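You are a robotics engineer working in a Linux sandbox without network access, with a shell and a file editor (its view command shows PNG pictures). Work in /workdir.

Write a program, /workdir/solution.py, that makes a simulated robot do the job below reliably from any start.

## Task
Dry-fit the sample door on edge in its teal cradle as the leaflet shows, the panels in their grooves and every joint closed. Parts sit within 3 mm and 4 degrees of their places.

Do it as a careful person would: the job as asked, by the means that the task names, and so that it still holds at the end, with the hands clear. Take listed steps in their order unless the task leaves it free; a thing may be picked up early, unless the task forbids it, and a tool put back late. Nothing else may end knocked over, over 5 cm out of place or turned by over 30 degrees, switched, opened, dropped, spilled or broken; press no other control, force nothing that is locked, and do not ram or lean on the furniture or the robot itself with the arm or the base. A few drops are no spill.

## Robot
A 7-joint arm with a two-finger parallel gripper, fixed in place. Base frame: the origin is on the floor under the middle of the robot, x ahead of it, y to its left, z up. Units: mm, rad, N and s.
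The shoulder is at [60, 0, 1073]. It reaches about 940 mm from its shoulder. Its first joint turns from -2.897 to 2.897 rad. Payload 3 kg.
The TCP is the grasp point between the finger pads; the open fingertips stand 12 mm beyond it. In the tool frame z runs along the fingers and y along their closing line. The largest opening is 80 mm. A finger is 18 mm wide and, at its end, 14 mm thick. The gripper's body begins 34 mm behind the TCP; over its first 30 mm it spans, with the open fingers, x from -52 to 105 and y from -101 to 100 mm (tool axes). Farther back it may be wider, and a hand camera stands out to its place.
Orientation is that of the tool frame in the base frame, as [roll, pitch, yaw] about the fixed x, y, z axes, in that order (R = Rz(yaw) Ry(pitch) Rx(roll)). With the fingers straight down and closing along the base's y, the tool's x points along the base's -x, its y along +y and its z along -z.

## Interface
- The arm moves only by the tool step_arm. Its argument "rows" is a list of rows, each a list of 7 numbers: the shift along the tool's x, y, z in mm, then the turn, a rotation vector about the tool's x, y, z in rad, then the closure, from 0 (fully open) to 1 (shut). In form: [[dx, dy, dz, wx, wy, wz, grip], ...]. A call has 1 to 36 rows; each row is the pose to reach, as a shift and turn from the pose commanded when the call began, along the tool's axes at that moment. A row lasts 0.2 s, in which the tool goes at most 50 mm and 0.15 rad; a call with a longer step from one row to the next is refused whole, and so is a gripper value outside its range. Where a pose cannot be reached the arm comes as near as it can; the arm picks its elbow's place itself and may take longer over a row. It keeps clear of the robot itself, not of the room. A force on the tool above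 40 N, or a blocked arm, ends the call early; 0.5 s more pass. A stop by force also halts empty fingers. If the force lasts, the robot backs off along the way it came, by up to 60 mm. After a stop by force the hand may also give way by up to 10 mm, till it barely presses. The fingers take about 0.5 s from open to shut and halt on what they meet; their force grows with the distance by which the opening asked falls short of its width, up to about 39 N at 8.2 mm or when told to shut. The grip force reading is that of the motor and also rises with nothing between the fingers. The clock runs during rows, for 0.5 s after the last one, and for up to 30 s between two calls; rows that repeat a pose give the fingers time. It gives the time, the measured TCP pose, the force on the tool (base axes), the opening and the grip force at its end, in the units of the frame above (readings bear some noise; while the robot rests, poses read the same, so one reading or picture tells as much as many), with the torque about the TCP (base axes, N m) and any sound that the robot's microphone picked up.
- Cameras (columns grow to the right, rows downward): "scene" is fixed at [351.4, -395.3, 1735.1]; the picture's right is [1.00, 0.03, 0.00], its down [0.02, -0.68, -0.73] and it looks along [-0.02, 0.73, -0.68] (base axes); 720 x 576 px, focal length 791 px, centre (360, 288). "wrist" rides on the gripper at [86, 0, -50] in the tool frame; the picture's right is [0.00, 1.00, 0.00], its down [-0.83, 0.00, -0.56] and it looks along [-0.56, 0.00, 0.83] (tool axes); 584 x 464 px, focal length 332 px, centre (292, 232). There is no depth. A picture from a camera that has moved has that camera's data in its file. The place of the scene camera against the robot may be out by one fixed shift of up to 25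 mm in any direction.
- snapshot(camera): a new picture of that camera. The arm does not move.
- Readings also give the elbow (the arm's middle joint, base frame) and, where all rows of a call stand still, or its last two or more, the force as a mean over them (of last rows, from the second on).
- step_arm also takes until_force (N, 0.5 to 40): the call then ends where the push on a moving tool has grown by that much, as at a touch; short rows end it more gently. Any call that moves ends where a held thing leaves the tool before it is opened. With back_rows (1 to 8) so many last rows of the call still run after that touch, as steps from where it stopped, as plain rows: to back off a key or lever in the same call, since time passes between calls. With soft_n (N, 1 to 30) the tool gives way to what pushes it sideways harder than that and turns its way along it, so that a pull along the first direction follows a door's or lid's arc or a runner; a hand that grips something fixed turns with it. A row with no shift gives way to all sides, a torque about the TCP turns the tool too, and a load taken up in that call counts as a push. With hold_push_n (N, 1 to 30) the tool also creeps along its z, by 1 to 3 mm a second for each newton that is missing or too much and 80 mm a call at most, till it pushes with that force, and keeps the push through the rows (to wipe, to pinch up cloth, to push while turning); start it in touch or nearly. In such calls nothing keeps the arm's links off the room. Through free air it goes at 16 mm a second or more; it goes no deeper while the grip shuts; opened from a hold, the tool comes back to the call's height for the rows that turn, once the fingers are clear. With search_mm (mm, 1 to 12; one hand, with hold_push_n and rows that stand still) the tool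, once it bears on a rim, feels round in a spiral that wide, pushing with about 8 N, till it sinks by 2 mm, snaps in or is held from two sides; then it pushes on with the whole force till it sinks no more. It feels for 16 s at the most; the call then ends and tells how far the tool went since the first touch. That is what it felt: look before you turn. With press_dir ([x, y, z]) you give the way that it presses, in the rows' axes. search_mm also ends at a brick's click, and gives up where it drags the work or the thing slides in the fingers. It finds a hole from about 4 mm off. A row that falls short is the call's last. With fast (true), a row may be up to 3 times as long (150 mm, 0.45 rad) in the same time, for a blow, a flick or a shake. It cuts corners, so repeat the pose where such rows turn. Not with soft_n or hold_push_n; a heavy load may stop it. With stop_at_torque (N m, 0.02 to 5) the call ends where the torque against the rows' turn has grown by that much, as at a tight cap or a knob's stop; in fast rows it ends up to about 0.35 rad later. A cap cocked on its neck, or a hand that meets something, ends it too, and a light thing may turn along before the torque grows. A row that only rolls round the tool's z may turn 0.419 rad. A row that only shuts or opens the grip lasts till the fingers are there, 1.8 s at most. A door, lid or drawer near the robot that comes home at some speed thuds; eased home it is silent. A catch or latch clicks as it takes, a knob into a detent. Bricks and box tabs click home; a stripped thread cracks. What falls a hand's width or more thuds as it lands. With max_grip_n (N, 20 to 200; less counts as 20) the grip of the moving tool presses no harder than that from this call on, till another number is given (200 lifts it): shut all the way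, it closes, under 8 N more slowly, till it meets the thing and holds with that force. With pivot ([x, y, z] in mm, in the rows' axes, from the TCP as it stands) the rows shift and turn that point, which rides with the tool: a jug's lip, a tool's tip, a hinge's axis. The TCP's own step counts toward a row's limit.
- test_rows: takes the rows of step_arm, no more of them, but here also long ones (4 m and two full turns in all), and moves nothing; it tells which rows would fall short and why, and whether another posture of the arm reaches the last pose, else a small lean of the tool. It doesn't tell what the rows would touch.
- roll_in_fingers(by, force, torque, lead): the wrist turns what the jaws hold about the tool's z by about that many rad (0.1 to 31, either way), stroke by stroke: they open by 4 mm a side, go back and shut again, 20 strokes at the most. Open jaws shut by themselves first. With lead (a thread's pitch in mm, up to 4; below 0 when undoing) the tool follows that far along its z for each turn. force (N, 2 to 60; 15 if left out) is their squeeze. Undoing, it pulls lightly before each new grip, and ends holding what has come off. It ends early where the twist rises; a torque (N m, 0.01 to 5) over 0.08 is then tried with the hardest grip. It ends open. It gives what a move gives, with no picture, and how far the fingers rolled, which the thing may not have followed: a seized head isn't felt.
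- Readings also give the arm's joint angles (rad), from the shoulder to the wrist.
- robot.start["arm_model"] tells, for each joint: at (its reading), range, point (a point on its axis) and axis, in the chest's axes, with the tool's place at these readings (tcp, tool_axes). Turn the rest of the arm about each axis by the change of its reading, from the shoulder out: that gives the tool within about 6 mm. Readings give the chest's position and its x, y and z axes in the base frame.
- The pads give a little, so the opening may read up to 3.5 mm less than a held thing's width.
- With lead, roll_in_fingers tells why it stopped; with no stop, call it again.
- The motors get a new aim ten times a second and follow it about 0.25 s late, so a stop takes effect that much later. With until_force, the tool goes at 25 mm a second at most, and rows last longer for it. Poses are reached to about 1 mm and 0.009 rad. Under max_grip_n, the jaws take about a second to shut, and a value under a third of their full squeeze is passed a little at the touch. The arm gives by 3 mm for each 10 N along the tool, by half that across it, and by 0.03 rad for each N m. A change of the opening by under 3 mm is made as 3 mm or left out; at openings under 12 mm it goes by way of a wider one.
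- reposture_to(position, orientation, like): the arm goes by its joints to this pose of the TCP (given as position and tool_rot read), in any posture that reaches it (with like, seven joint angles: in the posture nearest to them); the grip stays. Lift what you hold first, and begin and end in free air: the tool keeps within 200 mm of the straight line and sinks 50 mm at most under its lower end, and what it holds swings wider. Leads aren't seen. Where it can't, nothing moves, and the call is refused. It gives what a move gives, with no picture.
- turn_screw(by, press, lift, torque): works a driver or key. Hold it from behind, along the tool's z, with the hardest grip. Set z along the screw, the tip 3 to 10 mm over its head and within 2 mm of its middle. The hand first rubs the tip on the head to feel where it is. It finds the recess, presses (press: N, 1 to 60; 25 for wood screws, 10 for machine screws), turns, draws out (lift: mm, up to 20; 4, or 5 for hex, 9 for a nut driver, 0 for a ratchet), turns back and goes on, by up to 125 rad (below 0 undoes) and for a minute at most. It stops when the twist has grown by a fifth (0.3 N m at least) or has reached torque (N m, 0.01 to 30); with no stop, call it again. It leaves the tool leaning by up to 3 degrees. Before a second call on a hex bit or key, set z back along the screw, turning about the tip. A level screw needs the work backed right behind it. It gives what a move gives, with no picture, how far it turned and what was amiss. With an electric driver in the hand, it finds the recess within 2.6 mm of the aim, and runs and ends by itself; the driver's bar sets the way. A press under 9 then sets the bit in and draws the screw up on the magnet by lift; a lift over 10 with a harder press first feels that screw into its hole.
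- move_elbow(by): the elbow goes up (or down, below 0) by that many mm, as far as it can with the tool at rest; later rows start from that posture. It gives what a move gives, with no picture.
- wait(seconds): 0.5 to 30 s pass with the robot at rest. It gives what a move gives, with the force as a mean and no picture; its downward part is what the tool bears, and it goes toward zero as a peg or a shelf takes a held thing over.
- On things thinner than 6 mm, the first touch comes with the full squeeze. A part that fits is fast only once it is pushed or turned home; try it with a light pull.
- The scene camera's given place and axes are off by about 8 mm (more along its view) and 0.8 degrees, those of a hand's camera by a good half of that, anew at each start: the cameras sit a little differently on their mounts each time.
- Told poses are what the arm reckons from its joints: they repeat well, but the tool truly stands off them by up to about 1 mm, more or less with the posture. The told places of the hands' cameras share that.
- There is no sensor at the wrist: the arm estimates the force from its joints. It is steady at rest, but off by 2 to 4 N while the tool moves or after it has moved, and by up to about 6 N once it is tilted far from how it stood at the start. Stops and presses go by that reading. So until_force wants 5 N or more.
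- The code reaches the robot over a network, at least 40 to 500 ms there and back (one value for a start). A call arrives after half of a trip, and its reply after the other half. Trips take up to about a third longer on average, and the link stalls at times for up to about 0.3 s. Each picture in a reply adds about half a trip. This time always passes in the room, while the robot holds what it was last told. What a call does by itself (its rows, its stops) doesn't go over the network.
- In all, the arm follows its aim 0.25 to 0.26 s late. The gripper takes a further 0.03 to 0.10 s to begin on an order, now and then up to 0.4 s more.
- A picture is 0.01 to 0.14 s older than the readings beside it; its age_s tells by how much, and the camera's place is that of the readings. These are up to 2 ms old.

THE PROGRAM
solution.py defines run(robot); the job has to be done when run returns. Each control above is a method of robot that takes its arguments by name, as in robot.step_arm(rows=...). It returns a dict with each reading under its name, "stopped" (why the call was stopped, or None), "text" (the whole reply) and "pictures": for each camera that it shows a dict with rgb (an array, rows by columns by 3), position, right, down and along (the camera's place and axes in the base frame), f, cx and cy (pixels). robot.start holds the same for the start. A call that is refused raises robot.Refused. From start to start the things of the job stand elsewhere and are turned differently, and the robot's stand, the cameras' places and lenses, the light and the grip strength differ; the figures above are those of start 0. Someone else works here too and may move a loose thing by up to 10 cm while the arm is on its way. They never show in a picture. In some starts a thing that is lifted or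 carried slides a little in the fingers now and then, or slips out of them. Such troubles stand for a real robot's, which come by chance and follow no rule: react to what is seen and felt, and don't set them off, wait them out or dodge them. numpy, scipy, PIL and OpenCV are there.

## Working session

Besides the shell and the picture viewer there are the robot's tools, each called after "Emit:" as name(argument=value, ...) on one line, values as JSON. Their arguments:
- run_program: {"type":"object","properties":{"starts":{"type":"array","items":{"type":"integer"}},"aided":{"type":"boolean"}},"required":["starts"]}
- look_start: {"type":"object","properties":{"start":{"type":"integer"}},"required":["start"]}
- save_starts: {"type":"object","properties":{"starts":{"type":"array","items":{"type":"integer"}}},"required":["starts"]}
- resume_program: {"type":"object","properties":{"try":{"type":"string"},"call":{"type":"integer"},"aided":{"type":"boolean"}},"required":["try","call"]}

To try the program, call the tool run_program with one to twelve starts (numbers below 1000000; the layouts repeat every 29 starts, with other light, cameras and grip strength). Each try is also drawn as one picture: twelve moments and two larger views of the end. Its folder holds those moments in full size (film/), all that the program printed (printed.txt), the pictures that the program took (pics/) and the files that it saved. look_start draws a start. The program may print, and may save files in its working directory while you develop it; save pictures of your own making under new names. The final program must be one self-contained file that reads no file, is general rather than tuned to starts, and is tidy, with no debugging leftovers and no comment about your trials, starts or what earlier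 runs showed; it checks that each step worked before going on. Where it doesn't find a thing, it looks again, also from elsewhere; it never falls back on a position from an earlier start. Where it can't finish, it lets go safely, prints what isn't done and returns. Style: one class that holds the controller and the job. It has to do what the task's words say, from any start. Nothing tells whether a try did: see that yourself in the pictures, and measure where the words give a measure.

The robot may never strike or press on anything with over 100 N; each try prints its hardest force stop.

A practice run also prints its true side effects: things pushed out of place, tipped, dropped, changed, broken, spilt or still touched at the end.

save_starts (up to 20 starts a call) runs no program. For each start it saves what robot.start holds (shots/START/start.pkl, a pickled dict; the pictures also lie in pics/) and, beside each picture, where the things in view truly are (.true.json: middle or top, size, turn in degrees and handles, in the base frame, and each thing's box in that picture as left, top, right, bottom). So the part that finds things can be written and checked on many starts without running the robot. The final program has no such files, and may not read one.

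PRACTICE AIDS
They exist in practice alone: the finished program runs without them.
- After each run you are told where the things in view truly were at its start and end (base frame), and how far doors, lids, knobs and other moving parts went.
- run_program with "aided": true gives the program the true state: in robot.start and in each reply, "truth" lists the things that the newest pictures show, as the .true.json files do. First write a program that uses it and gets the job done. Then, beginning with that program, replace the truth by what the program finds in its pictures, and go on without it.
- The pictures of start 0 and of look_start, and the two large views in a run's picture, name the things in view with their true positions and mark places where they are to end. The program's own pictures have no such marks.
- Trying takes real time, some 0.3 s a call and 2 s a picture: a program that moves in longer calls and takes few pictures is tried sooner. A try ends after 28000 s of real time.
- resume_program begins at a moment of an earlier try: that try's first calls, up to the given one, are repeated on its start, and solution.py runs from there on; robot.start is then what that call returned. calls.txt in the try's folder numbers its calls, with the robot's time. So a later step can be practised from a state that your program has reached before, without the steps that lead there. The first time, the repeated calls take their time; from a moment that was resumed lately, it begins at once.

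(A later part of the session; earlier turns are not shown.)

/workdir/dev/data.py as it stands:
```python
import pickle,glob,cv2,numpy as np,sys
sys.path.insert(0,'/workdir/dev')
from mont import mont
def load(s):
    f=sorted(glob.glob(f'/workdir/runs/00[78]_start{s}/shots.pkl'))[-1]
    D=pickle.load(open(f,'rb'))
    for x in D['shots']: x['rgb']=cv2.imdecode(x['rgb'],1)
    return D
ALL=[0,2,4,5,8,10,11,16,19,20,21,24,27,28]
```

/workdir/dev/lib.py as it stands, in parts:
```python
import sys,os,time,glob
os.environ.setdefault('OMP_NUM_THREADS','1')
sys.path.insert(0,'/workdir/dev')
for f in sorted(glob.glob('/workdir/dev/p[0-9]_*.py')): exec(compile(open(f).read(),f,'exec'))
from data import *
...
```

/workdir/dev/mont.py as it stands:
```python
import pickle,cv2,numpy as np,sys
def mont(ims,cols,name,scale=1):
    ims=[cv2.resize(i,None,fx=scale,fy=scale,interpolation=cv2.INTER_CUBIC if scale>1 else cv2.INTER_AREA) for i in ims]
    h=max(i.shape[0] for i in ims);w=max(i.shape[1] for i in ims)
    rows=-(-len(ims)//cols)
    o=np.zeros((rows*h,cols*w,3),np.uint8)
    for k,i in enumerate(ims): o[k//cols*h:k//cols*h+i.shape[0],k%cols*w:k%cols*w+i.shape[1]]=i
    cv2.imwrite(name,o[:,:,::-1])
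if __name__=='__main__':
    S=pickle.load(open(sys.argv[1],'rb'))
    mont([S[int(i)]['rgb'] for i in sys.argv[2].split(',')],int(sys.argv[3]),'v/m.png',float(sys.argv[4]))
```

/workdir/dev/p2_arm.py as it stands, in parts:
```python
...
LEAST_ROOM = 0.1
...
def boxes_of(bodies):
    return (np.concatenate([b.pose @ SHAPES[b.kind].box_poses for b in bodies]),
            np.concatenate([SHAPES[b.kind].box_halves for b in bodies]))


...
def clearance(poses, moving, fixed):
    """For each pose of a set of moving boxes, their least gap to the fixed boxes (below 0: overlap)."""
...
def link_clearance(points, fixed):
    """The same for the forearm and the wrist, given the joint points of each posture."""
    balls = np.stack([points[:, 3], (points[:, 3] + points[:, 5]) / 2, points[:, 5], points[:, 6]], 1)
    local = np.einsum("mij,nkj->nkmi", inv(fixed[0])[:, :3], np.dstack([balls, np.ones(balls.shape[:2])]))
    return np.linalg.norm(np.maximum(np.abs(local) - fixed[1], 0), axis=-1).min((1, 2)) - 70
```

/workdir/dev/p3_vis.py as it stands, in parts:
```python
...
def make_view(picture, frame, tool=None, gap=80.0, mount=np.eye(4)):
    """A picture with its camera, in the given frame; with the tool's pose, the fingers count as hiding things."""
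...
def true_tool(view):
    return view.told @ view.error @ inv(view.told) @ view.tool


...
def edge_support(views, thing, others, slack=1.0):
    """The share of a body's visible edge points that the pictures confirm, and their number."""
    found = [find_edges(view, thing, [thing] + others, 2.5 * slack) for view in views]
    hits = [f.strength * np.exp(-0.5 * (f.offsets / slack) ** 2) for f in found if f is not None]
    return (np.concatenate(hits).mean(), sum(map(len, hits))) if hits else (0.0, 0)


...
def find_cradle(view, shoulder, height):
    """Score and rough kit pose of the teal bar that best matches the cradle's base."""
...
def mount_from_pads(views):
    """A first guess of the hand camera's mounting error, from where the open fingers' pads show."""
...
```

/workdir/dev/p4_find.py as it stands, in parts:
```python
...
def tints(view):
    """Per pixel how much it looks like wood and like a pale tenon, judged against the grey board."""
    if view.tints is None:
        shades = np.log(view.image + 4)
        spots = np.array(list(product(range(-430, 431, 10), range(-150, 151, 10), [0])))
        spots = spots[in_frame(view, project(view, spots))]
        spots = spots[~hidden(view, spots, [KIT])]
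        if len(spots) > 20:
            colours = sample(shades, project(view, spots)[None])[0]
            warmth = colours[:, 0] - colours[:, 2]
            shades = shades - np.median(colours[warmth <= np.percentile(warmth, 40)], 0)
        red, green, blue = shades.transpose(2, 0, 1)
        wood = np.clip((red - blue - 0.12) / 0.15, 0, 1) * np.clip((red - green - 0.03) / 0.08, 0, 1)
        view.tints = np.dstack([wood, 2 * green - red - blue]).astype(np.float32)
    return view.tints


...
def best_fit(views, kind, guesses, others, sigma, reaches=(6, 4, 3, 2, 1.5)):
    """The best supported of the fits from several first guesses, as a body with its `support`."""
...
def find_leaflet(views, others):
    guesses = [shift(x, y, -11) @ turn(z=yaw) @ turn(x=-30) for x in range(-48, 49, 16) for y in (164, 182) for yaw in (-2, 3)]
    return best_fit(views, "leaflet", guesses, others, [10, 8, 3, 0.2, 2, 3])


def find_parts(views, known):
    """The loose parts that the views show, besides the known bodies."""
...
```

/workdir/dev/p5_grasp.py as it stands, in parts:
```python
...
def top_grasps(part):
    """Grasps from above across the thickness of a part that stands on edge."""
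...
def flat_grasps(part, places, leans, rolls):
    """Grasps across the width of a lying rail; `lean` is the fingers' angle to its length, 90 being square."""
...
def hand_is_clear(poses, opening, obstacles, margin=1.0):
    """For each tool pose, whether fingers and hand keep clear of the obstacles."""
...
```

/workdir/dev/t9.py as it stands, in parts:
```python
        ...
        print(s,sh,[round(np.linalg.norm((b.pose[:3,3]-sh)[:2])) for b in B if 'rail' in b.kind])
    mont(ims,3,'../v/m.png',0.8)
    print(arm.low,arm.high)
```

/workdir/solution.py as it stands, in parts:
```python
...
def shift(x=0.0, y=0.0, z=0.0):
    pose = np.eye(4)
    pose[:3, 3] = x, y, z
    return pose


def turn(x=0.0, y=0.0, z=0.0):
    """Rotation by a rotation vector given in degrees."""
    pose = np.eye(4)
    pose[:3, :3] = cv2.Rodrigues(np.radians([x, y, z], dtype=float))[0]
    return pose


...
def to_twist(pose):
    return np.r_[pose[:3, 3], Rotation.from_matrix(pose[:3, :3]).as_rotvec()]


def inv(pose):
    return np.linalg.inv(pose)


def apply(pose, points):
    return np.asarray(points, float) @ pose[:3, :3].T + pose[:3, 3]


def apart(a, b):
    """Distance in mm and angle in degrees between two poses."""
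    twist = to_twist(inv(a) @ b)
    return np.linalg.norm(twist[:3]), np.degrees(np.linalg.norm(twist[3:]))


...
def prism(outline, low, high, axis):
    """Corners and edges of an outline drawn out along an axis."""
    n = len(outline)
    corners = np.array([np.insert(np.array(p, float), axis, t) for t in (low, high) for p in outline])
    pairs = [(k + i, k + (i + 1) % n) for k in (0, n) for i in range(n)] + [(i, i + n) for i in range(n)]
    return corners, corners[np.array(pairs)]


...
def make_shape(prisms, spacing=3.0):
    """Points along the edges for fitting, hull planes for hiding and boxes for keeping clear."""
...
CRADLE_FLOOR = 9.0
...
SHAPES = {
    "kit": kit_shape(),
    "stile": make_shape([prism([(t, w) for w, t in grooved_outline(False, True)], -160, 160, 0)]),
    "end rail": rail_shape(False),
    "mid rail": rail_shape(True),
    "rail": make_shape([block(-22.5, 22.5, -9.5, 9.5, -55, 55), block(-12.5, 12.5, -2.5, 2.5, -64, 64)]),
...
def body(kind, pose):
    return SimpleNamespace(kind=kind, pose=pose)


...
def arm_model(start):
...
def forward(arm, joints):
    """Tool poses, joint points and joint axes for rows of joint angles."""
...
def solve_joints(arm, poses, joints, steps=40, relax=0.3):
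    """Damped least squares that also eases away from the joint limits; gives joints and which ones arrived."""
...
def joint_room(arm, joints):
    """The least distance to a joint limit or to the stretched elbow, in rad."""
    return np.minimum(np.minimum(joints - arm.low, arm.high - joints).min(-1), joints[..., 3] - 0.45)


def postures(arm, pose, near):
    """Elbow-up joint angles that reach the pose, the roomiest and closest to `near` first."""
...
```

```bash
cd /workdir/dev; cat > p6_job.py <<'E'

# ---------------------------------------------------------------- the job

TABLE = body("table", np.eye(4))
STILE_TOP = CRADLE_FLOOR + 45
MIDDLE = STILE_TOP + 55


def step(name, kind, pose, approach):
    """One step of the leaflet; `approach` lists the (x, z) offsets by which the part comes to its place."""
    return SimpleNamespace(name=name, kind=kind, pose=pose, approach=approach, part=None)


def leaflet_steps():
    return [step("bottom stile", "bottom stile", shift(z=STILE_TOP - 22.5), [(0, 90), (0, 30)]),
            step("left end rail", "end rail", shift(-137.2, 0, MIDDLE), [(2, 55), (2, 14)]),
            step("left panel", "panel", shift(-69.0, 0, MIDDLE), [(14, 60), (14, 15), (14, 1.5), (0, 1.5)]),
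            step("mid rail", "mid rail", shift(-0.5, 0, MIDDLE), [(20, 40), (20, 14), (20, 1.5), (0, 1.5)]),
            step("right end rail", "end rail", shift(137.5, 0, MIDDLE) @ turn(z=180), [(-2, 55), (-2, 14)]),
            step("right panel", "panel", shift(68.5, 0, MIDDLE), [(0, 150), (0, 133)]),
            step("top stile", "top stile", shift(z=MIDDLE + 77.5), [(0, 35), (0, 14)])]


def camera_pose(target, distance, heading, tilt):
    """The tool's pose from which the hand camera looks at the target."""
    return (shift(*target) @ turn(z=heading) @ turn(y=-tilt) @ turn(x=180)
            @ shift(0.561 * distance - 86, 0, 50 - 0.828 * distance))


class Mishap(Exception):
    """Something did not go as planned; the scene has to be looked over before going on."""


class DoorFitter:
    """Moves the arm, keeps track of the parts and works through the leaflet."""

    def __init__(self, robot):
        self.robot = robot
        self.arm = arm_model(robot.start)
        self.reading = robot.start
        self.frame = np.eye(4)
        self.mount = np.eye(4)
        self.bias = np.eye(4)
        self.closure = 0.0
        self.fixtures = [KIT, TABLE]
        self.loose = []
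        self.steps = leaflet_steps()
        self.held = None
        self.hold = None
        self.in_hand = None

    # ------------------------------------------------------------ state

    @property
    def tool(self):
        """The tool's pose as the arm tells it."""
        pose = shift(*self.reading["position"])
        pose[:3, :3] = Rotation.from_euler("xyz", self.reading["tool_rot"]).as_matrix()
        return inv(self.frame) @ pose

    @property
    def joints(self):
        return np.array(self.reading["joint angles"])

    @property
    def gap(self):
        return self.reading["finger_gap"]

    @property
    def door(self):
        return [s.part for s in self.steps if s.part]

    def around(self, part=None):
        """All known bodies but this one."""
        return [b for b in self.fixtures + self.door + self.loose if b is not part]

    def take_note(self, reply):
        self.reading = reply
        if self.held:
            self.held.pose = self.tool @ self.bias @ self.in_hand
            if self.gap < self.hold.width - 4.5:
                self.held = None
                raise Mishap("the part slipped out of the fingers")

    # ------------------------------------------------------------ moving

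    def glide(self, goal, pace=25.0, touch=None):
        """Moves the tool straight to the goal, `pace` mm a row; tells whether something stopped it."""
        while True:
            twist = to_twist(inv(self.tool) @ goal)
            count = int(max(np.linalg.norm(twist[:3]) / pace, np.linalg.norm(twist[3:]) / 0.08)) + 1
            rows = [[*(twist * (i + 1) / count).tolist(), self.closure] for i in range(min(count, 36))]
            self.take_note(self.robot.step_arm(rows=rows, **({"until_force": touch} if touch else {})))
            if self.reading["stopped"] or count <= 36:
                return bool(self.reading["stopped"])

    def move(self, goal, pace=25.0, touch=None, exact=False):
        """Glides through what should be free air."""
        for _ in range(3):
            if self.glide(goal, pace, touch):
                raise Mishap(f"the arm was stopped: {self.reading['stopped']}")
            distance, angle = apart(self.tool, goal)
            if distance < 0.3 and angle < 0.15 or not exact:
                break
        if distance > 6:
            raise Mishap("the arm fell short")

    def set_fingers(self, opening):
        self.closure = float(np.clip(1 - opening / 80, 0, 1))
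        self.take_note(self.robot.step_arm(rows=[[0, 0, 0, 0, 0, 0, self.closure]] * 2))

    def follow(self, poses, joints):
        """Joint angles for poses close to the posture `joints`, or None if one is out of reach."""
        solved, arrived = solve_joints(self.arm, self.frame @ np.array(poses), np.tile(joints, (len(poses), 1)), 20, 0.1)
        return solved if arrived.all() and joint_room(self.arm, solved).min() > LEAST_ROOM else None

    def path_is_clear(self, path, margin=12.0):
        tools, points, _ = forward(self.arm, path)
        tools, obstacles = inv(self.frame) @ tools, boxes_of(self.around(self.held))
        if self.held and clearance(tools @ self.in_hand, boxes_of([body(self.held.kind, np.eye(4))]), obstacles).min() < margin:
            return False
        return (hand_is_clear(tools, self.gap, obstacles, margin).all()
                and link_clearance(apply(inv(self.frame), points), obstacles).min() > margin)

    def swing(self, joints, splits=3):
        """Goes to a posture by the joints, in parts if the whole is refused."""
        pose = forward(self.arm, joints[None])[0][0]
        try:
            self.take_note(self.robot.reposture_to(
                position=pose[:3, 3].tolist(), like=joints.tolist(),
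                orientation=Rotation.from_matrix(pose[:3, :3]).as_euler("xyz").tolist()))
        except self.robot.Refused as refusal:
            if not splits:
                raise Mishap(f"the arm can't get there: {refusal}") from refusal
            self.swing((self.joints + joints) / 2, splits - 1)
            self.swing(joints, splits - 1)
        if self.reading["stopped"]:
            raise Mishap(f"the arm was stopped: {self.reading['stopped']}")

    def travel(self, goal, joints):
        """Goes to a pose with the given posture: up, across as low as is clear, and down."""
        for up, down in sorted(product((0, 40, 90, 150, 230, 320), repeat=2), key=lambda pair: np.hypot(*pair)):
            start, end = self.follow([shift(z=up) @ self.tool], self.joints), self.follow([shift(z=down) @ goal], joints)
            start = start if up else self.joints[None]
            if start is not None and end is not None and self.path_is_clear(np.linspace(start[0], end[0], 40)):
                break
        else:
            raise Mishap("no clear way was found")
        if up:
            self.move(shift(z=up) @ self.tool)
        self.bias = np.eye(4)
        self.swing(end[0])
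        if down:
            self.move(goal)

    def posture_above(self, pose, rise, opening, obstacles, near):
        """Joint angles `rise` above a tool pose, if the hand can come straight down from there to the pose."""
        way = [shift(z=z) @ pose for z in (0, min(12, rise), min(35, rise), 0.6 * rise, rise)]
        if hand_is_clear(way[0], opening, obstacles)[0] and hand_is_clear(way[1:], opening, obstacles).all():
            for joints in postures(self.arm, self.frame @ pose, near)[:2]:
                path = self.follow(way, joints)
                if path is not None and link_clearance(
                        apply(inv(self.frame), forward(self.arm, path)[1]), obstacles).min() > 3:
                    return path[-1]
        return None

    # ------------------------------------------------------------ looking

    def look(self):
        """A picture from the hand, lined up with the kit and with what is already fitted."""
        view = make_view(self.robot.snapshot(camera="wrist")["pictures"]["wrist"], self.frame, self.tool, self.gap, self.mount)
        marks = [body(b.kind, b.pose, FIXED) for b in [KIT] + self.door]
        fit([view], marks, self.fixtures[2:] + self.loose, [5, 3, 2, 1.5], settle=True)
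        self.bias = inv(view.tool) @ true_tool(view)
        return view

    def go_to_look(self, target, distance, heading, tilt):
        obstacles = boxes_of(self.around(self.held))
        for turned, tilted in product((0, 25, -25, 50, -50), (0, 12, -12)):
            pose = camera_pose(target, distance, heading + turned, tilt + tilted)
            joints = self.posture_above(pose, 0, 80, obstacles, self.joints)
            if joints is not None:
                self.travel(pose, joints)
                return True
        return False

    def find_kit(self):
        """Sets the kit frame and the hand camera's mounting from the first round of pictures."""
        shoulder = self.arm.points[0]
        scene = make_view(self.robot.start["pictures"]["scene"], np.eye(4))
        score, rough = find_cradle(scene, shoulder, shoulder[2] - 341)
        kit = body("kit", rough, [20, 20, 15, 1, 1, 3])
        fit([scene], [kit], [], [12, 9, 7, 5, 3, 2, 1.5])
        scene.camera = inv(kit.pose) @ scene.camera
        self.fixtures.append(find_leaflet([scene], [KIT]))
        self.frame = rough
        shots = []
        for spot in SURVEY:
            if self.go_to_look(*spot):
                shots.append((self.robot.snapshot(camera="wrist")["pictures"]["wrist"], self.frame @ self.tool))
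        mount = mount_from_pads([make_view(picture, np.eye(4), tool) for picture, tool in shots])
        views = [make_view(picture, np.eye(4), tool, 80, mount) for picture, tool in shots]
        kit = body("kit", find_cradle(views[0], shoulder, shoulder[2] - 341)[1], [20, 20, 10, 0.01, 0.01, 3])
        fit(views[:1], [kit], [], [10, 7, 5, 3])
        fit(views, [kit], [], [12, 9, 6])
        fit(views, [kit], [], [6, 5, 4, 3, 2, 1.5, 1.5], settle=True, mounting=True)
        self.frame, self.mount = kit.pose, views[0].mount
        for view in views:
            view.told, view.tool, view.camera = (inv(self.frame) @ p for p in (view.told, view.tool, view.camera))
        self.loose = find_parts(views, [KIT])
        log("kit", edge_support(views, KIT, self.loose), to_twist(self.mount), self.loose)

    def survey(self):
        """Looks the whole board over and finds the loose parts anew."""
        self.set_fingers(80)
        self.loose = [body(b.kind, b.pose) for b in self.loose]
        views = [self.look() for spot in SURVEY if self.go_to_look(*spot)]
        self.loose = find_parts(views, [KIT] + self.door)
        log("survey", self.loose)

    def refit(self, part, views, sigma, spread=()):
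        """Fits a part anew from where it is believed to be; tells whether the pictures confirm it."""
        others = [b for b in self.around(part) if b is not TABLE]
        found = best_fit(views, part.kind, [part.pose] + [part.pose @ s for s in spread], others, sigma, (8, 5, 3, 2, 1.5))
        log("refit", part.kind, found.support, to_twist(inv(part.pose) @ found.pose))
        if found.support > 0.4:
            part.pose = found.pose
        return found.support > 0.4

    def check_hold(self):
        """Measures how the part sits in the fingers."""
        view = self.look()
        self.held.pose = true_tool(view) @ self.in_hand
        sigma = [0.7, 3, 3, 4, 0.7, 0.7] if self.hold.width > 40 else [3, 0.7, 3, 0.5, 3, 0.5]
        self.refit(self.held, [view], sigma)
        self.in_hand = inv(true_tool(view)) @ self.held.pose

    # ------------------------------------------------------------ picking and placing

    def plan(self, part, grasps, targets, rise):
        """The cheapest grasp that works where the part is and at one of `targets(grasp)`, or None."""
        obstacles = boxes_of(self.around(part))
        failed = set()
        for grasp in sorted(grasps, key=lambda g: g.cost):
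            pose = part.pose @ grasp.pose
            key = (*np.round(pose[:3, :3].ravel() * 20), *np.round(pose[:2, 3] / 15))
            if key in failed or not hand_is_clear(pose, grasp.opening, obstacles)[0]:
                continue
            above = self.posture_above(pose, HOVER, grasp.opening, obstacles, self.joints)
            for target in targets(grasp) if above is not None else []:
                if self.posture_above(target @ grasp.pose, rise, grasp.width + 10, obstacles, above) is not None:
                    return SimpleNamespace(part=part, grasp=grasp, above=above, target=target)
            failed.add(key)
        return None

    def pick(self, plan):
        part, grasp = plan.part, plan.grasp
        log("pick", part.kind, grasp.cost, grasp.opening, to_twist(part.pose), to_twist(grasp.pose))
        self.travel(shift(z=HOVER) @ part.pose @ grasp.pose, plan.above)
        sigma = [3, 1.5, 3, 2, 3, 2] if grasp.width > 40 else [3, 2, 1, 1, 0.5, 2]
        if not self.refit(part, [self.look()], sigma):
            raise Mishap(f"the {part.kind} is no longer where it was")
        self.set_fingers(grasp.opening)
        goal = part.pose @ grasp.pose @ inv(self.bias)
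        self.move(shift(z=30) @ goal, exact=True)
        self.move(goal, 4, 10)
        self.move(goal, 4, exact=True)
        self.set_fingers(0)
        log("gap", self.gap, self.reading["grip_force"], self.reading["force"])
        if not -4 < self.gap - grasp.width < 2:
            raise Mishap(f"the fingers missed the {part.kind}")
        self.held, self.hold, self.in_hand = part, grasp, inv(grasp.pose)

    def tool_for(self, pose):
        """The told tool pose that brings the held part to this pose."""
        return pose @ inv(self.in_hand) @ inv(self.bias)

    def carry(self, pose):
        """Lifts the held part out and brings it to a pose in free air."""
        self.move(shift(z=HOVER) @ self.tool, 8)
        goal = pose @ inv(self.in_hand)
        options = postures(self.arm, self.frame @ goal, self.joints)
        if not options:
            raise Mishap("the place is out of reach")
        self.travel(goal, options[0])
        self.check_hold()

    def lower(self, pose, force=10.0):
        """Lowers the held part towards a pose till it bears on something; gives the height that is left."""
        drop = self.held.pose[2, 3] - pose[2, 3]
        if drop > 30:
            stopped = self.glide(self.tool_for(shift(z=14) @ pose), 3, force)
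        if drop <= 30 or not stopped:
            self.glide(self.tool_for(shift(z=-3) @ pose), 1.5, force)
        log("lower", self.held.pose[:3, 3] - pose[:3, 3], self.reading["force"], self.reading["stopped"])
        return self.held.pose[2, 3] - pose[2, 3]

    def seat(self, pose, entry):
        """Puts the held part down into its slot from `entry` mm above, trying a little aside if it catches."""
        for aside in (0, 1.2, -1.2, 2.4, -2.4):
            self.move(self.tool_for(shift(0, aside, entry) @ pose), 8, exact=True)
            if self.lower(shift(y=aside) @ pose) < 2.5:
                return
            self.move(shift(z=entry - self.held.pose[2, 3] + pose[2, 3]) @ self.tool, 5)
            self.check_hold()
        raise Mishap(f"the {self.held.kind} would not go in")

    def release(self):
        opening, self.held = self.hold.width + 14, None
        self.set_fingers(opening)
        self.move(shift(z=45) @ self.tool, 10)

    def slide(self, pose):
        """Slides the held part along the groove that it stands in."""
        self.move(shift(z=pose[2, 3] + 1.5 - self.held.pose[2, 3]) @ self.tool, 2)
        self.glide(self.tool_for(shift(z=1.5) @ pose), 2, 8)
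        log("slide", self.held.pose[:3, 3] - pose[:3, 3], self.reading["force"], self.reading["stopped"])
        self.lower(shift(x=self.held.pose[0, 3] - pose[0, 3]) @ pose)

    def inspect(self, part):
        """Measures the door's parts from the front; tells whether this one stands where it was left."""
        self.set_fingers(80)
        self.go_to_look([np.clip(part.pose[0, 3], -60, 60), 0, 90], 300, -90, 15)
        return self.refit(part, [self.look()], [3, 0.7, 2, 1, 1, 0.5])

    # ------------------------------------------------------------ the steps

    def in_place(self, part, pose):
        flips = [np.eye(4), turn(x=180)] if part.kind == "end rail" else [np.eye(4), turn(z=180)] if "stile" in part.kind else HALF_TURNS
        distance, angle = min((apart(part.pose @ flip, pose) for flip in flips), key=lambda pair: pair[1])
        return distance < 2.0 and angle < 2.5

    def stand_up(self, plan):
        self.pick(plan)
        self.carry(shift(z=55) @ plan.target)
        self.move(self.tool_for(shift(z=16) @ plan.target), 8)
        self.check_hold()
        self.seat(plan.target, 14)
        self.release()
        if plan.part.pose[2, 2] < 0:
            plan.part.pose = plan.part.pose @ turn(x=180)

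    def put_in(self, job, part):
        flips = [np.eye(4)] if part.kind == "end rail" else [np.eye(4), turn(z=180)]
        targets = sorted((job.pose @ flip for flip in flips), key=lambda pose: apart(pose, part.pose)[1])
        plan = self.plan(part, top_grasps(part), lambda grasp: targets, job.approach[0][1])
        if plan is None:
            raise Mishap(f"the {part.kind} can't be gripped")
        self.pick(plan)
        offset = part.pose[:3, 3] - plan.target[:3, 3]
        if not (abs(offset[1]) < 4 and abs(offset[2]) < 4 and apart(part.pose, plan.target)[1] < 10):
            (x, high), (_, low) = job.approach[:2]
            self.carry(shift(x, 0, high) @ plan.target)
            self.move(self.tool_for(shift(x, 0, low + 2) @ plan.target), 8)
            self.check_hold()
            self.seat(shift(x) @ plan.target, low)
        if abs(part.pose[0, 3] - plan.target[0, 3]) > 1:
            self.slide(plan.target)
        self.release()

    def plan_stand_up(self, job, rail):
        x = job.pose[0, 3] + (55 if job.kind == "mid rail" else job.approach[0][0] / 2)
        grasps = flat_grasps(rail, (40, 30, 48, 20), (45, 50, 55, 60), (0,))
        for grasp in grasps:
            grasp.cost += 3 * (job.kind == "end rail" and grasp.flip[0, 0] * job.pose[0, 0] < 0)
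        return self.plan(rail, grasps, lambda grasp: [shift(x, 0, MIDDLE) @ inv(grasp.flip)], 55)

    def do_step(self, job):
        for _ in range(8):
            parts = [part for part in self.loose if part.kind == job.kind]
            if not parts:
                raise Mishap(f"no {job.kind} is to be seen")
            part = min(parts, key=lambda p: (abs(p.pose[2, 2]) < 0.8, apart(p.pose, job.pose)[0]))
            if self.in_place(part, job.pose):
                job.part = part
                self.loose = [p for p in self.loose if p is not part]
                return
            if abs(part.pose[2, 2]) > 0.8:
                self.put_in(job, part)
            else:
                plans = [plan for plan in (self.plan_stand_up(job, rail) for rail in parts) if plan]
                if not plans:
                    raise Mishap("no rail can be stood up")
                plan = min(plans, key=lambda plan: plan.grasp.cost)
                part = plan.part
                self.stand_up(plan)
            if not self.inspect(part):
                raise Mishap(f"the {part.kind} is not where it was put")

    def work(self):
        self.find_kit()
        for job in self.steps:
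            log("STEP", job.name)
            self.do_step(job)


HOVER = 70.0
SURVEY = [([0, -30, 0], 430, -90, 0), ([-300, -30, 0], 420, -90, 5), ([-300, -60, 0], 400, 150, 30),
          ([-60, -60, 0], 400, 150, 30), ([230, -50, 30], 420, 180, 15)]


def run(robot):
    DoorFitter(robot).work()
E
cat > tail.py <<'E'


# ---- development only
import pickle, time, traceback
_T0 = time.time(); _N = [0]
def _fmt(a):
    if isinstance(a, SimpleNamespace): return a.kind[:3] + _fmt(a.pose[:3, 3].round()) + (f"{a.support:.2f}" if hasattr(a, "support") else "")
    if isinstance(a, np.ndarray) and a.shape == (6,): a = a * [1, 1, 1, 57.3, 57.3, 57.3]
    if isinstance(a, (list, tuple, np.ndarray)): return "[" + " ".join(_fmt(x) for x in a) + "]"
    if isinstance(a, (float, np.floating)): return f"{a:.2f}".rstrip("0").rstrip(".") if abs(a) < 1 else f"{a:.1f}".rstrip("0").rstrip(".")
    return str(a)
_LOG = []
def log(*a):
    _LOG.append(f"{_N[0]} " + " ".join(_fmt(x) for x in a))
    if globals().get("VERBOSE"): print(_LOG[-1], flush=True)
class _Rec:
    def __init__(s, robot):
        s.robot, s.Refused, s.start, s.calls = robot, robot.Refused, robot.start, []
    def __getattr__(s, name):
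        def call(**k):
            _N[0] += 1
            try: r = getattr(s.robot, name)(**k)
            except s.Refused as e:
                s.calls.append((name, k, str(e))); log("REFUSED", name, str(e)[:200]); raise
            c = dict(r)
            if c.get("pictures"): c["pictures"] = {n: dict(p, rgb=cv2.imencode(".png", p["rgb"])[1]) for n, p in c["pictures"].items()}
            s.calls.append((name, k, c)); return r
        return call
_run = run
def run(robot):
    rec = _Rec(robot)
    try: _run(rec)
    except Exception: log(traceback.format_exc())
    finally:
        pickle.dump(dict(start=rec.start, calls=rec.calls), open("rec.pkl", "wb"))
        open("log.txt", "w").write("\n".join(_LOG) + "\n")
        print("calls", _N[0], "real", round(time.time() - _T0), "|", _LOG[-1][-150:])
E
cat > build.sh <<'E'
#!/bin/bash
cd /workdir/dev; cat p[0-9]_*.py tail.py > ../solution.py; python -c "import ast;ast.parse(open('/workdir/solution.py').read())"; wc -l ../solution.py
E
chmod +x build.sh; ./build.sh
```

```text
1091 ../solution.py
```

Emit:
run_program(starts=[0], aided=true)

```text
start 0: the program ran to its end; ended at 176 s after 112 calls; force stops 0; side effects: door panel b is still touched; picture: runs/009_start0/film.png
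truly, at the start (base frame, mm): door stile middle [329.0, 456.0, 754.0], turned -45.0 degrees; door stile middle [481.0, 608.0, 754.0], turned -45.0 degrees; end rail middle [82.0, 802.0, 741.0], turned -57.0 degrees; mid rail middle [143.0, 577.0, 741.0], turned -55.0 degrees; end rail middle [104.0, 654.0, 741.0], turned 74.0 degrees; door panel middle [580.0, 269.0, 796.0], turned -45.0 degrees; door panel middle [658.0, 346.0, 796.0], turned -45.0 degrees; door cradle middle [403.0, 530.0, 777.0], turned -45.0 degrees; sample door kit board middle [403.0, 530.0, 743.0], turned -45.0 degrees
truly, at the end (base frame, mm): door stile middle [403.0, 530.0, 764.0], turned -45.0 degrees; door stile middle [481.0, 608.0, 754.0], turned -45.0 degrees; end rail middle [82.0, 802.0, 741.0], turned -57.0 degrees; mid rail middle [143.0, 577.0, 741.0], turned -56.0 degrees; end rail middle [307.0, 626.0, 842.0], turned -46.0 degrees; door panel middle [580.0, 269.0, 796.0], turned -45.0 degrees; door panel middle [360.0, 572.0, 849.0], turned -45.0 degrees; door cradle middle [403.0, 530.0, 777.0], turned -45.0 degrees; sample door kit board middle [403.0, 530.0, 743.0], turned -45.0 degrees; sample door leaflet middle [583.0, 741.0, 853.0], turned -41.0 degrees
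calls 112 real 186 | ^^^^^^
  File "solution.py", line 957, in seat
    raise Mishap(f"the {self.held.kind} would not go in")
<run_path>.Mishap: the panel would not go in
```

```bash
cd /workdir; cat runs/009_start0/log.txt | cut -c1-260; ls runs/009_start0/pics | head -60
```

```text
10 kit [0.8 5077] [4.1 2.9 0.94 0.48 -0.13 -0.07] [pan[310 -60 65]0.70 pan[311 51 64]0.62 top[0 111 21]0.84 bot[-0 -105 23]0.76 end[-299 -124 9]0.73 mid[-217 -151 10]0.77 end[-420 -35 10]0.72]
10 STEP bottom stile
10 pick bottom stile 0 41 [-0.07 -105.1 22.5 0.36 -0.25 -0.03] [0 0 13.5 180 0 0]
12 refit bottom stile 0.89 [-0.16 0.11 0.7 0.05 0.2 0.1]
21 gap 19 39.3 [0.8 -1.2 0.3]
25 refit bottom stile 0.88 [0 -0.23 -0.64 0.01 -0.12 0.17]
27 refit bottom stile 0.9 [0 -0.14 0.23 0.02 -0.13 -0.1]
32 lower [0.01 -0.08 1.1] [-3 0.8 2.5] stopped in row 12: the force on the tool changed by as much as was asked; the commanded pose now lies on the row's line, as far along as the tool got
37 refit bottom stile 0.82 [0.32 0.16 0.57 -0.03 -0.06 -0.03]
37 STEP left end rail
37 pick end rail 0.83 72 [-299.1 -124.4 9.4 54 89.8 90.1] [0 6.5 -40 35.2 -35.2 84.9]
39 refit end rail 0.8 [0.02 1.3 0.04 0 -0.16 -0.62]
48 gap 45 39.1 [0.5 -1.6 -1]
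53 refit end rail 0.79 [0.14 -0.61 1.2 -0.37 0.09 0.2]
55 refit end rail 0.84 [0.25 -0.11 -0.68 -0.28 -0.05 0.08]
59 lower [0.14 0.13 1.8] [-2.4 -1.1 1.6] stopped in row 11: the force on the tool changed by as much as was asked; the commanded pose now lies on the row's line, as far along as the tool got
65 refit end rail 0.72 [0.22 -0.15 -0.83 -0.35 0.08 0.05]
65 STEP left panel
65 pick panel 0 28 [311 50.7 64.5 -0.12 0.21 0.06] [0 0 50.5 180 0 0]
67 refit panel 0.86 [0.08 -0.73 -0.16 0.12 -0.01 0.08]
76 gap 6 38.7 [1.2 -0.9 1.5]
80 refit panel 0.75 [2.3 -1.1 1.8 0.03 0.34 -0.07]
82 refit panel 0.85 [0.44 0.28 1.6 0.11 0.29 0.04]
86 lower [0.13 0.71 5] [0.3 -2.2 -0.1] stopped in row 13: the force on the tool changed by as much as was asked; the commanded pose now lies on the row's line, as far along as the tool got
88 refit panel 0.86 [-0.27 -0.24 1.5 -0.06 0.52 0.13]
92 lower [-0.33 -0.03 7.2] [0.4 -2.6 -0.4] stopped in row 11: the force on the tool changed by as much as was asked; the commanded pose now lies on the row's line, as far along as the tool got
94 refit panel 0.84 [0.29 0.03 0.75 -0.17 0.05 -0.07]
98 lower [0.26 0.25 7.8] [1.1 -0.1 -0.7] stopped in row 9: the force on the tool changed by as much as was asked; the commanded pose now lies on the row's line, as far along as the tool got
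100 refit panel 0.89 [-0.55 0.36 -0.86 0.35 0.33 -0.03]
104 lower [0.13 0.14 7.2] [0.2 -1.1 0.5] stopped in row 10: the force on the tool changed by as much as was asked; the commanded pose now lies on the row's line, as far along as the tool got
106 refit panel 0.81 [1.2 -0.58 1.1 -0.52 -0.32 -0.03]
110 lower [0.07 0.65 7.7] [1.8 -0.9 0.8] stopped in row 11: the force on the tool changed by as much as was asked; the commanded pose now lies on the row's line, as far along as the tool got
112 refit panel 0.8 [0.54 0.39 -2.5 0.09 -1.3 -0.25]
112 Traceback (most recent call last):
  File "solution.py", line 1086, in run
    try: _run(rec)
         ~~~~^^^^^
  File "solution.py", line 1054, in run
    DoorFitter(robot).work()
    ~~~~~~~~~~~~~~~~~~~~~~^^
  File "solution.py", line 1045, in work
    self.do_step(job)
    ~~~~~~~~~~~~^^^^^
  File "solution.py", line 1030, in do_step
    self.put_in(job, part)
    ~~~~~~~~~~~^^^^^^^^^^^
  File "solution.py", line 1007, in put_in
    self.seat(shift(x) @ plan.target, low)
    ~~~~~~~~~^^^^^^^^^^^^^^^^^^^^^^^^^^^^^
  File "solution.py", line 957, in seat
    raise Mishap(f"the {self.held.kind} would not go in")
<run_path>.Mishap: the panel would not go in

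000_scene.json
000_scene.png
000_wrist.json
000_wrist.png
002_wrist.json
002_wrist.png
005_wrist.json
005_wrist.png
008_wrist.json
008_wrist.png
010_wrist.json
010_wrist.png
013_wrist.json
013_wrist.png
016_wrist.json
016_wrist.png
031_wrist.json
031_wrist.png
034_wrist.json
034_wrist.png
046_wrist.json
046_wrist.png
049_wrist.json
049_wrist.png
066_wrist.json
066_wrist.png
068_wrist.json
068_wrist.png
081_wrist.json
081_wrist.png
083_wrist.json
083_wrist.png
099_wrist.json
099_wrist.png
101_wrist.json
101_wrist.png
108_wrist.json
108_wrist.png
115_wrist.json
115_wrist.png
122_wrist.json
122_wrist.png
128_wrist.json
128_wrist.png
135_wrist.json
135_wrist.png
```

View /workdir/runs/009_start0/film.png

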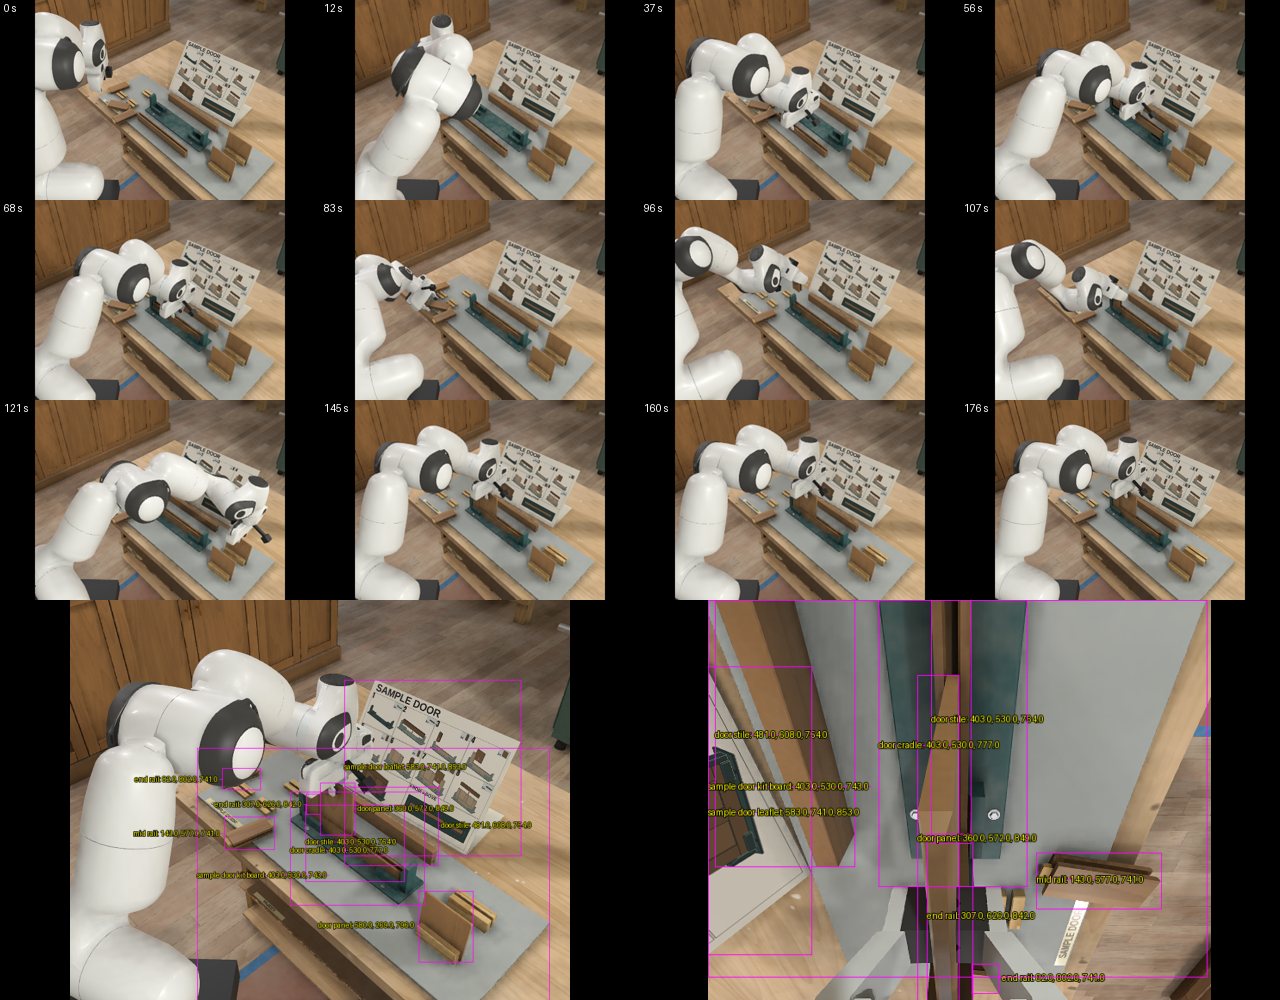

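```bash
cd /workdir; python - <<'E'
import sys; sys.path.insert(0,'dev')
from lib import *
R=pickle.load(open('runs/009_start0/rec.pkl','rb'))
P={i+1:cv2.imdecode(c[2]['pictures']['wrist']['rgb'],1) for i,c in enumerate(R['calls']) if c[0]=='snapshot'}
print(list(P))
mont([P[i] for i in (55,65,67,80,82,88)],3,'v/m.png',1.1)
for i in (80,82,88,94,100,106,112):
    t=R['calls'][i-1][2]['truth']; t=t['things'] if isinstance(t,dict) else t
    print(i,R['calls'][i-2][2]['position'],[ (x['centre'],x['tilt']) for x in t if 'panel' in x['name']])
print(R['calls'][85][2]['text'])
E
```

```text
[2, 4, 6, 8, 10, 12, 25, 27, 37, 39, 53, 55, 65, 67, 80, 82, 88, 94, 100, 106, 112]
80 [365.4, 569.0, 950.8] [([580.0, 269.0, 796.0], 0), ([365.0, 569.0, 900.0], 0)]
82 [362.1, 572.1, 905.2] [([580.0, 269.0, 796.0], 0), ([361.0, 572.0, 855.0], 0)]
88 [362.4, 572.3, 901.0] [([580.0, 269.0, 796.0], 0), ([362.0, 572.0, 851.0], 1)]
94 [363.1, 573.2, 899.9] [([580.0, 269.0, 796.0], 0), ([363.0, 573.0, 850.0], 1)]
100 [361.2, 572.3, 899.5] [([580.0, 269.0, 796.0], 0), ([361.0, 572.0, 849.0], 1)]
106 [363.9, 573.9, 900.4] [([580.0, 269.0, 796.0], 0), ([363.0, 573.0, 850.0], 1)]
112 [360.2, 572.0, 899.4] [([580.0, 269.0, 796.0], 0), ([360.0, 572.0, 849.0], 1)]
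time_s: 144.8
position: [362.9, 572.4, 892.0]
tool_rot: [-3.142, -0.002, -0.784]
force: [0.3, -2.2, -0.1]
torque: [0.11, 0.21, -0.08]
finger_gap: 6.0
grip_force: 38.9
joint angles: [1.155, 0.515, -0.077, 1.829, 0.049, 0.801, -1.304]
elbow: [158.1, 205.0, 1308.1]
joints allow a turn about the tool's z of: [3.84, -2.967]
chest position: [0.0, -0.1, 1073.2]
chest axes: [[1.0, 0.0, 0.0], [0.0, 1.0, 0.0], [0.0, 0.0, 1.0]]
stopped in row 13: the force on the tool changed by as much as was asked; the commanded pose now lies on the row's line, as far along as the tool got
```

View /workdir/v/m.png

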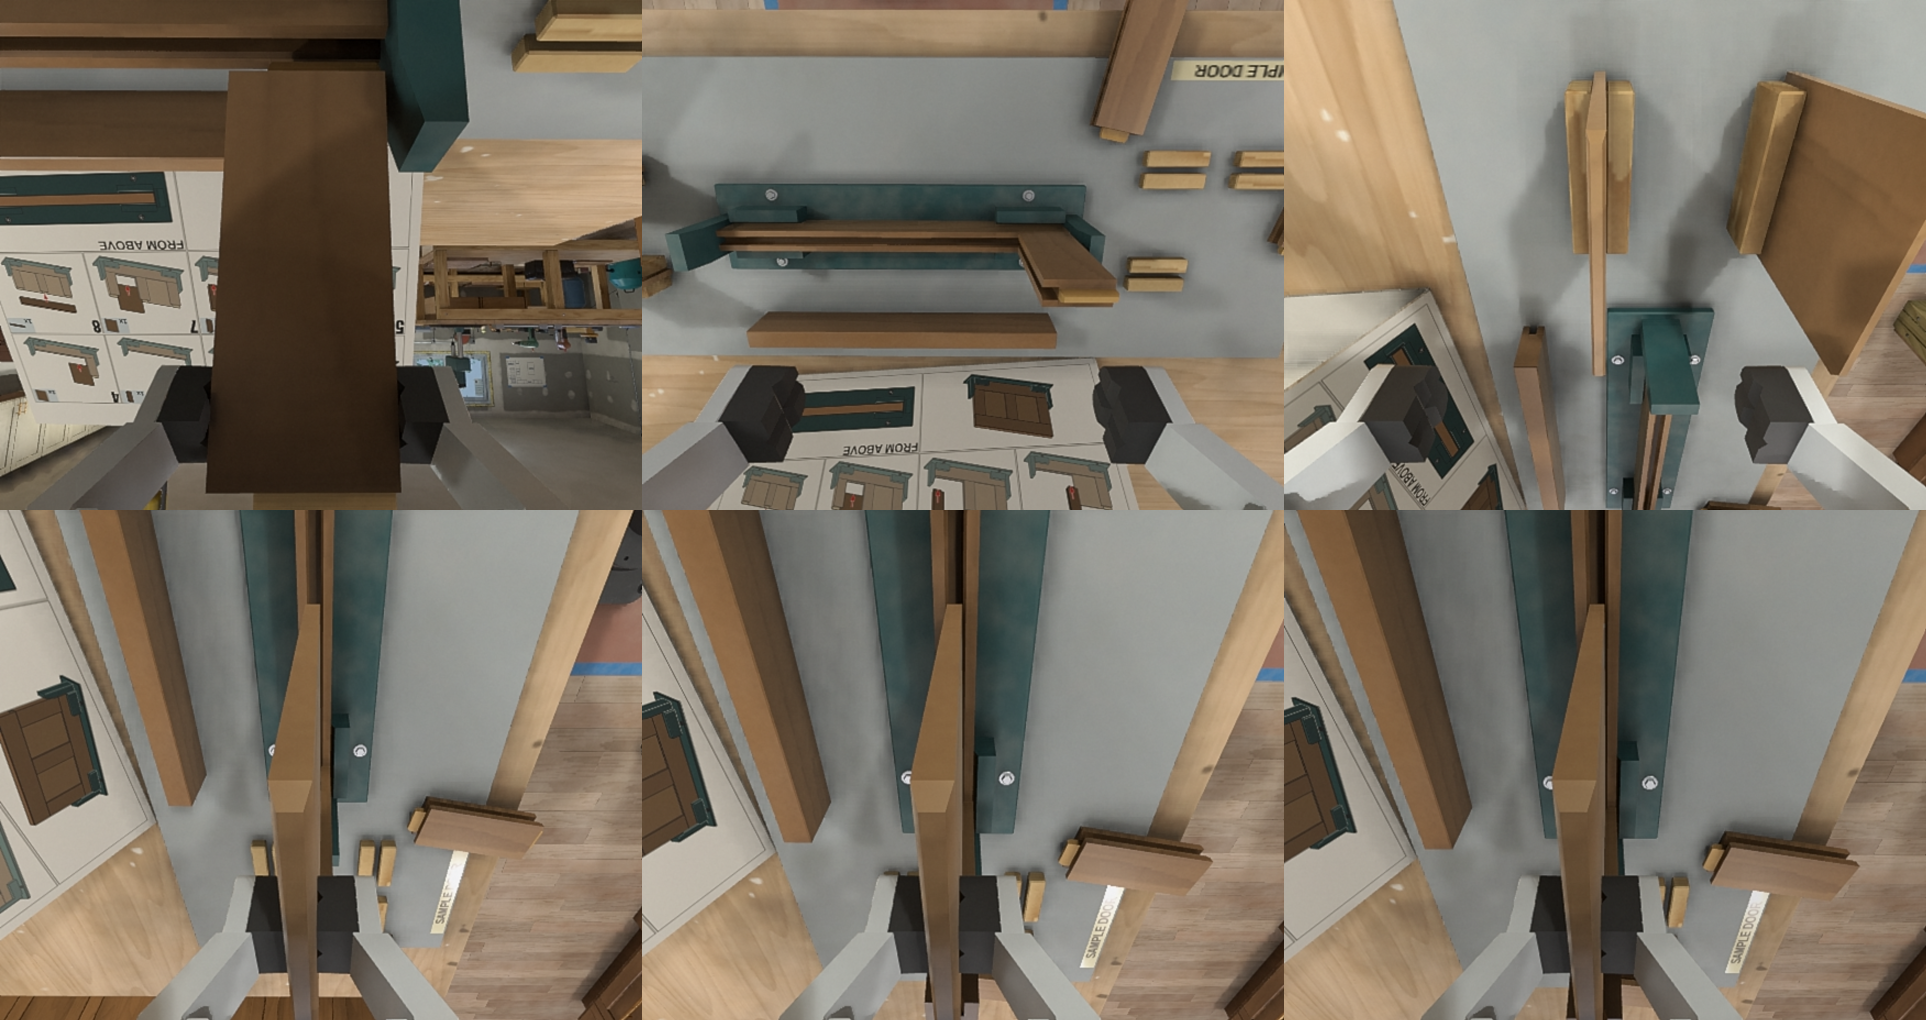

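```bash
cd /workdir/dev; cat > replay.py <<'E'
import sys,os,glob,pickle
os.environ.setdefault('OMP_NUM_THREADS','1')
import numpy as np,cv2
sys.path.insert(0,'/workdir/dev')
from mont import mont
np.set_printoptions(suppress=True,linewidth=200,precision=2)
class Stop(BaseException): pass
def rundir(n):
    return sorted(glob.glob(f'/workdir/runs/{n}*'))[0]
def source(run,new):
    if new: return ''.join(open(f).read() for f in sorted(glob.glob('/workdir/dev/p[0-9]_*.py')))+open('/workdir/dev/tail.py').read()
    return pickle.load(open(rundir(run)+'/rec.pkl','rb'))['source']
def decode(c):
    c=dict(c)
    if c.get('pictures'): c['pictures']={n:dict(p,rgb=cv2.imdecode(p['rgb'],1)) for n,p in c['pictures'].items()}
    return c
class Replay:
    class Refused(Exception): pass
    def __init__(s,run,upto):
        R=pickle.load(open(rundir(run)+'/rec.pkl','rb')); s.start=R['start']; s.calls=R['calls']; s.i=0; s.upto=upto
    def __getattr__(s,name):
        def call(**k):
            if s.i>=min(s.upto,len(s.calls)): raise Stop()
            n,k0,r=s.calls[s.i]
            if n!=name: print('diverged at',s.i+1,n,name); raise Stop()
            s.i+=1; s.G['_N'][0]=s.i
            if isinstance(r,str): raise s.Refused(r)
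            return decode(r)
        return call
def replay(run,upto=10**6,new=True,verbose=False):
    G={'VERBOSE':verbose}; exec(compile(source(run,new),'sol','exec'),G)
    r=Replay(run,upto); r.G=G; f=G['DoorFitter'](r)
    try: f.work()
    except Stop: pass
    return G,f,r
def pics(run,ids,cols=3,scale=1):
    R=pickle.load(open(rundir(run)+'/rec.pkl','rb'))['calls']
    mont([list(decode(R[i-1][2])['pictures'].values())[0]['rgb'] for i in ids],cols,'/workdir/v/m.png',scale)
def view_at(G,f,r,i):
    j=i-1
    while 'position' not in r.calls[j][2] or isinstance(r.calls[j][2],str): j-=1
    f.reading=r.calls[j][2]
    return G['make_view'](decode(r.calls[i-1][2])['pictures']['wrist'],f.frame,f.tool,f.gap,f.mount)
def draw(G,view,things,others=[],sc=1,col=(255,0,255)):
    im=cv2.resize(view.image.clip(0,255).astype(np.uint8),None,fx=sc,fy=sc,interpolation=cv2.INTER_CUBIC)
    for t in things:
        P=G['apply'](t.pose,G['SHAPES'][t.kind].points);u=G['project'](view,P)[~G['hidden'](view,P,things+others)]
        for a in u[G['in_frame'](view,u)]: cv2.circle(im,tuple(np.round(((a+.5)*sc-.5)*8).astype(int)),7,col,-1,cv2.LINE_AA,3)
    return im
if __name__=='__main__':
    if sys.argv[1]=='pics': pics(sys.argv[2],[int(x) for x in sys.argv[3].split(',')],int(sys.argv[4]),float(sys.argv[5]))
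    else: replay(sys.argv[1],int(sys.argv[2]) if len(sys.argv)>2 else 10**6,len(sys.argv)>3,True)
E
sed -i 's/pickle.dump(dict(start=rec.start, calls=rec.calls)/pickle.dump(dict(start=rec.start, calls=rec.calls, source=_SRC)/' tail.py
cat > build.sh <<'E'
#!/bin/bash
cd /workdir/dev; python - <<'P'
import glob,ast,zlib,base64
s=''.join(open(f).read() for f in sorted(glob.glob('p[0-9]_*.py')))+open('tail.py').read()
ast.parse(s)
open('../solution.py','w').write(s+f"import zlib,base64\n_SRC=zlib.decompress(base64.b64decode({base64.b64encode(zlib.compress(s.encode()))!r})).decode()\n")
print(s.count('\n'),'lines')
P
E
cat > t10.py <<'E'
from replay import *
G,f,r=replay('009',79); globals().update(G)
V=[view_at(G,f,r,i) for i in (80,82)]
for t in (3,4,5,6):
  for h in (1.5,1.8,2.1):
    SHAPES['panel']=make_shape([prism([(3,-64.5+t),(3,64.5-t),(h,64.5),(-h,64.5),(-3,64.5-t),(-3,-64.5+t),(-h,-64.5),(h,-64.5)],-55.2,55.2,0)],1.0)
    o=''
    for v in V[:1]:
        p0=v.tool@f.in_hand
        b=best_fit([v],'panel',[p0],[],[3,.7,3,.5,3,.5],(6,4,3,2,1.5))
        o+=f' {b.support:.3f} {to_twist(inv(p0)@b.pose)*[1,1,1,57,57,57]}'
    print(t,h,o)
    if (t,h)==(4,1.8): im=draw(G,V[0],[b],sc=4)[200:,900:1300]
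mont([im[:830],im[830:]],2,'../v/m.png',1)
E
python t10.py
```

```text
3 1.5  0.688 [ 1.72 -1.11  6.64  0.03  1.23 -0.05]
3 1.8  0.654 [ 0.82 -1.01  3.53 -0.11  0.85  0.04]
3 2.1  0.627 [ 0.89 -1.01  3.68 -0.1   1.03  0.02]
4 1.5  0.682 [ 1.42 -1.09  5.95 -0.03  0.99  0.  ]
4 1.8  0.659 [ 0.88 -0.99  4.19 -0.12  0.77  0.01]
4 2.1  0.637 [ 0.39 -0.93  3.12 -0.2   0.49  0.11]
5 1.5  0.692 [ 1.61 -1.12  6.86 -0.01  0.91  0.01]
5 1.8  0.664 [ 0.8  -0.95  4.72 -0.18  0.5   0.02]
5 2.1  0.650 [ 0.32 -0.89  3.41 -0.23  0.36  0.09]
6 1.5  0.697 [ 1.87 -1.12  7.5  -0.    1.03 -0.04]
6 1.8  0.675 [ 0.85 -0.96  5.32 -0.19  0.39  0.05]
6 2.1  0.637 [ 0.31 -0.88  3.32 -0.25  0.08  0.11]
```

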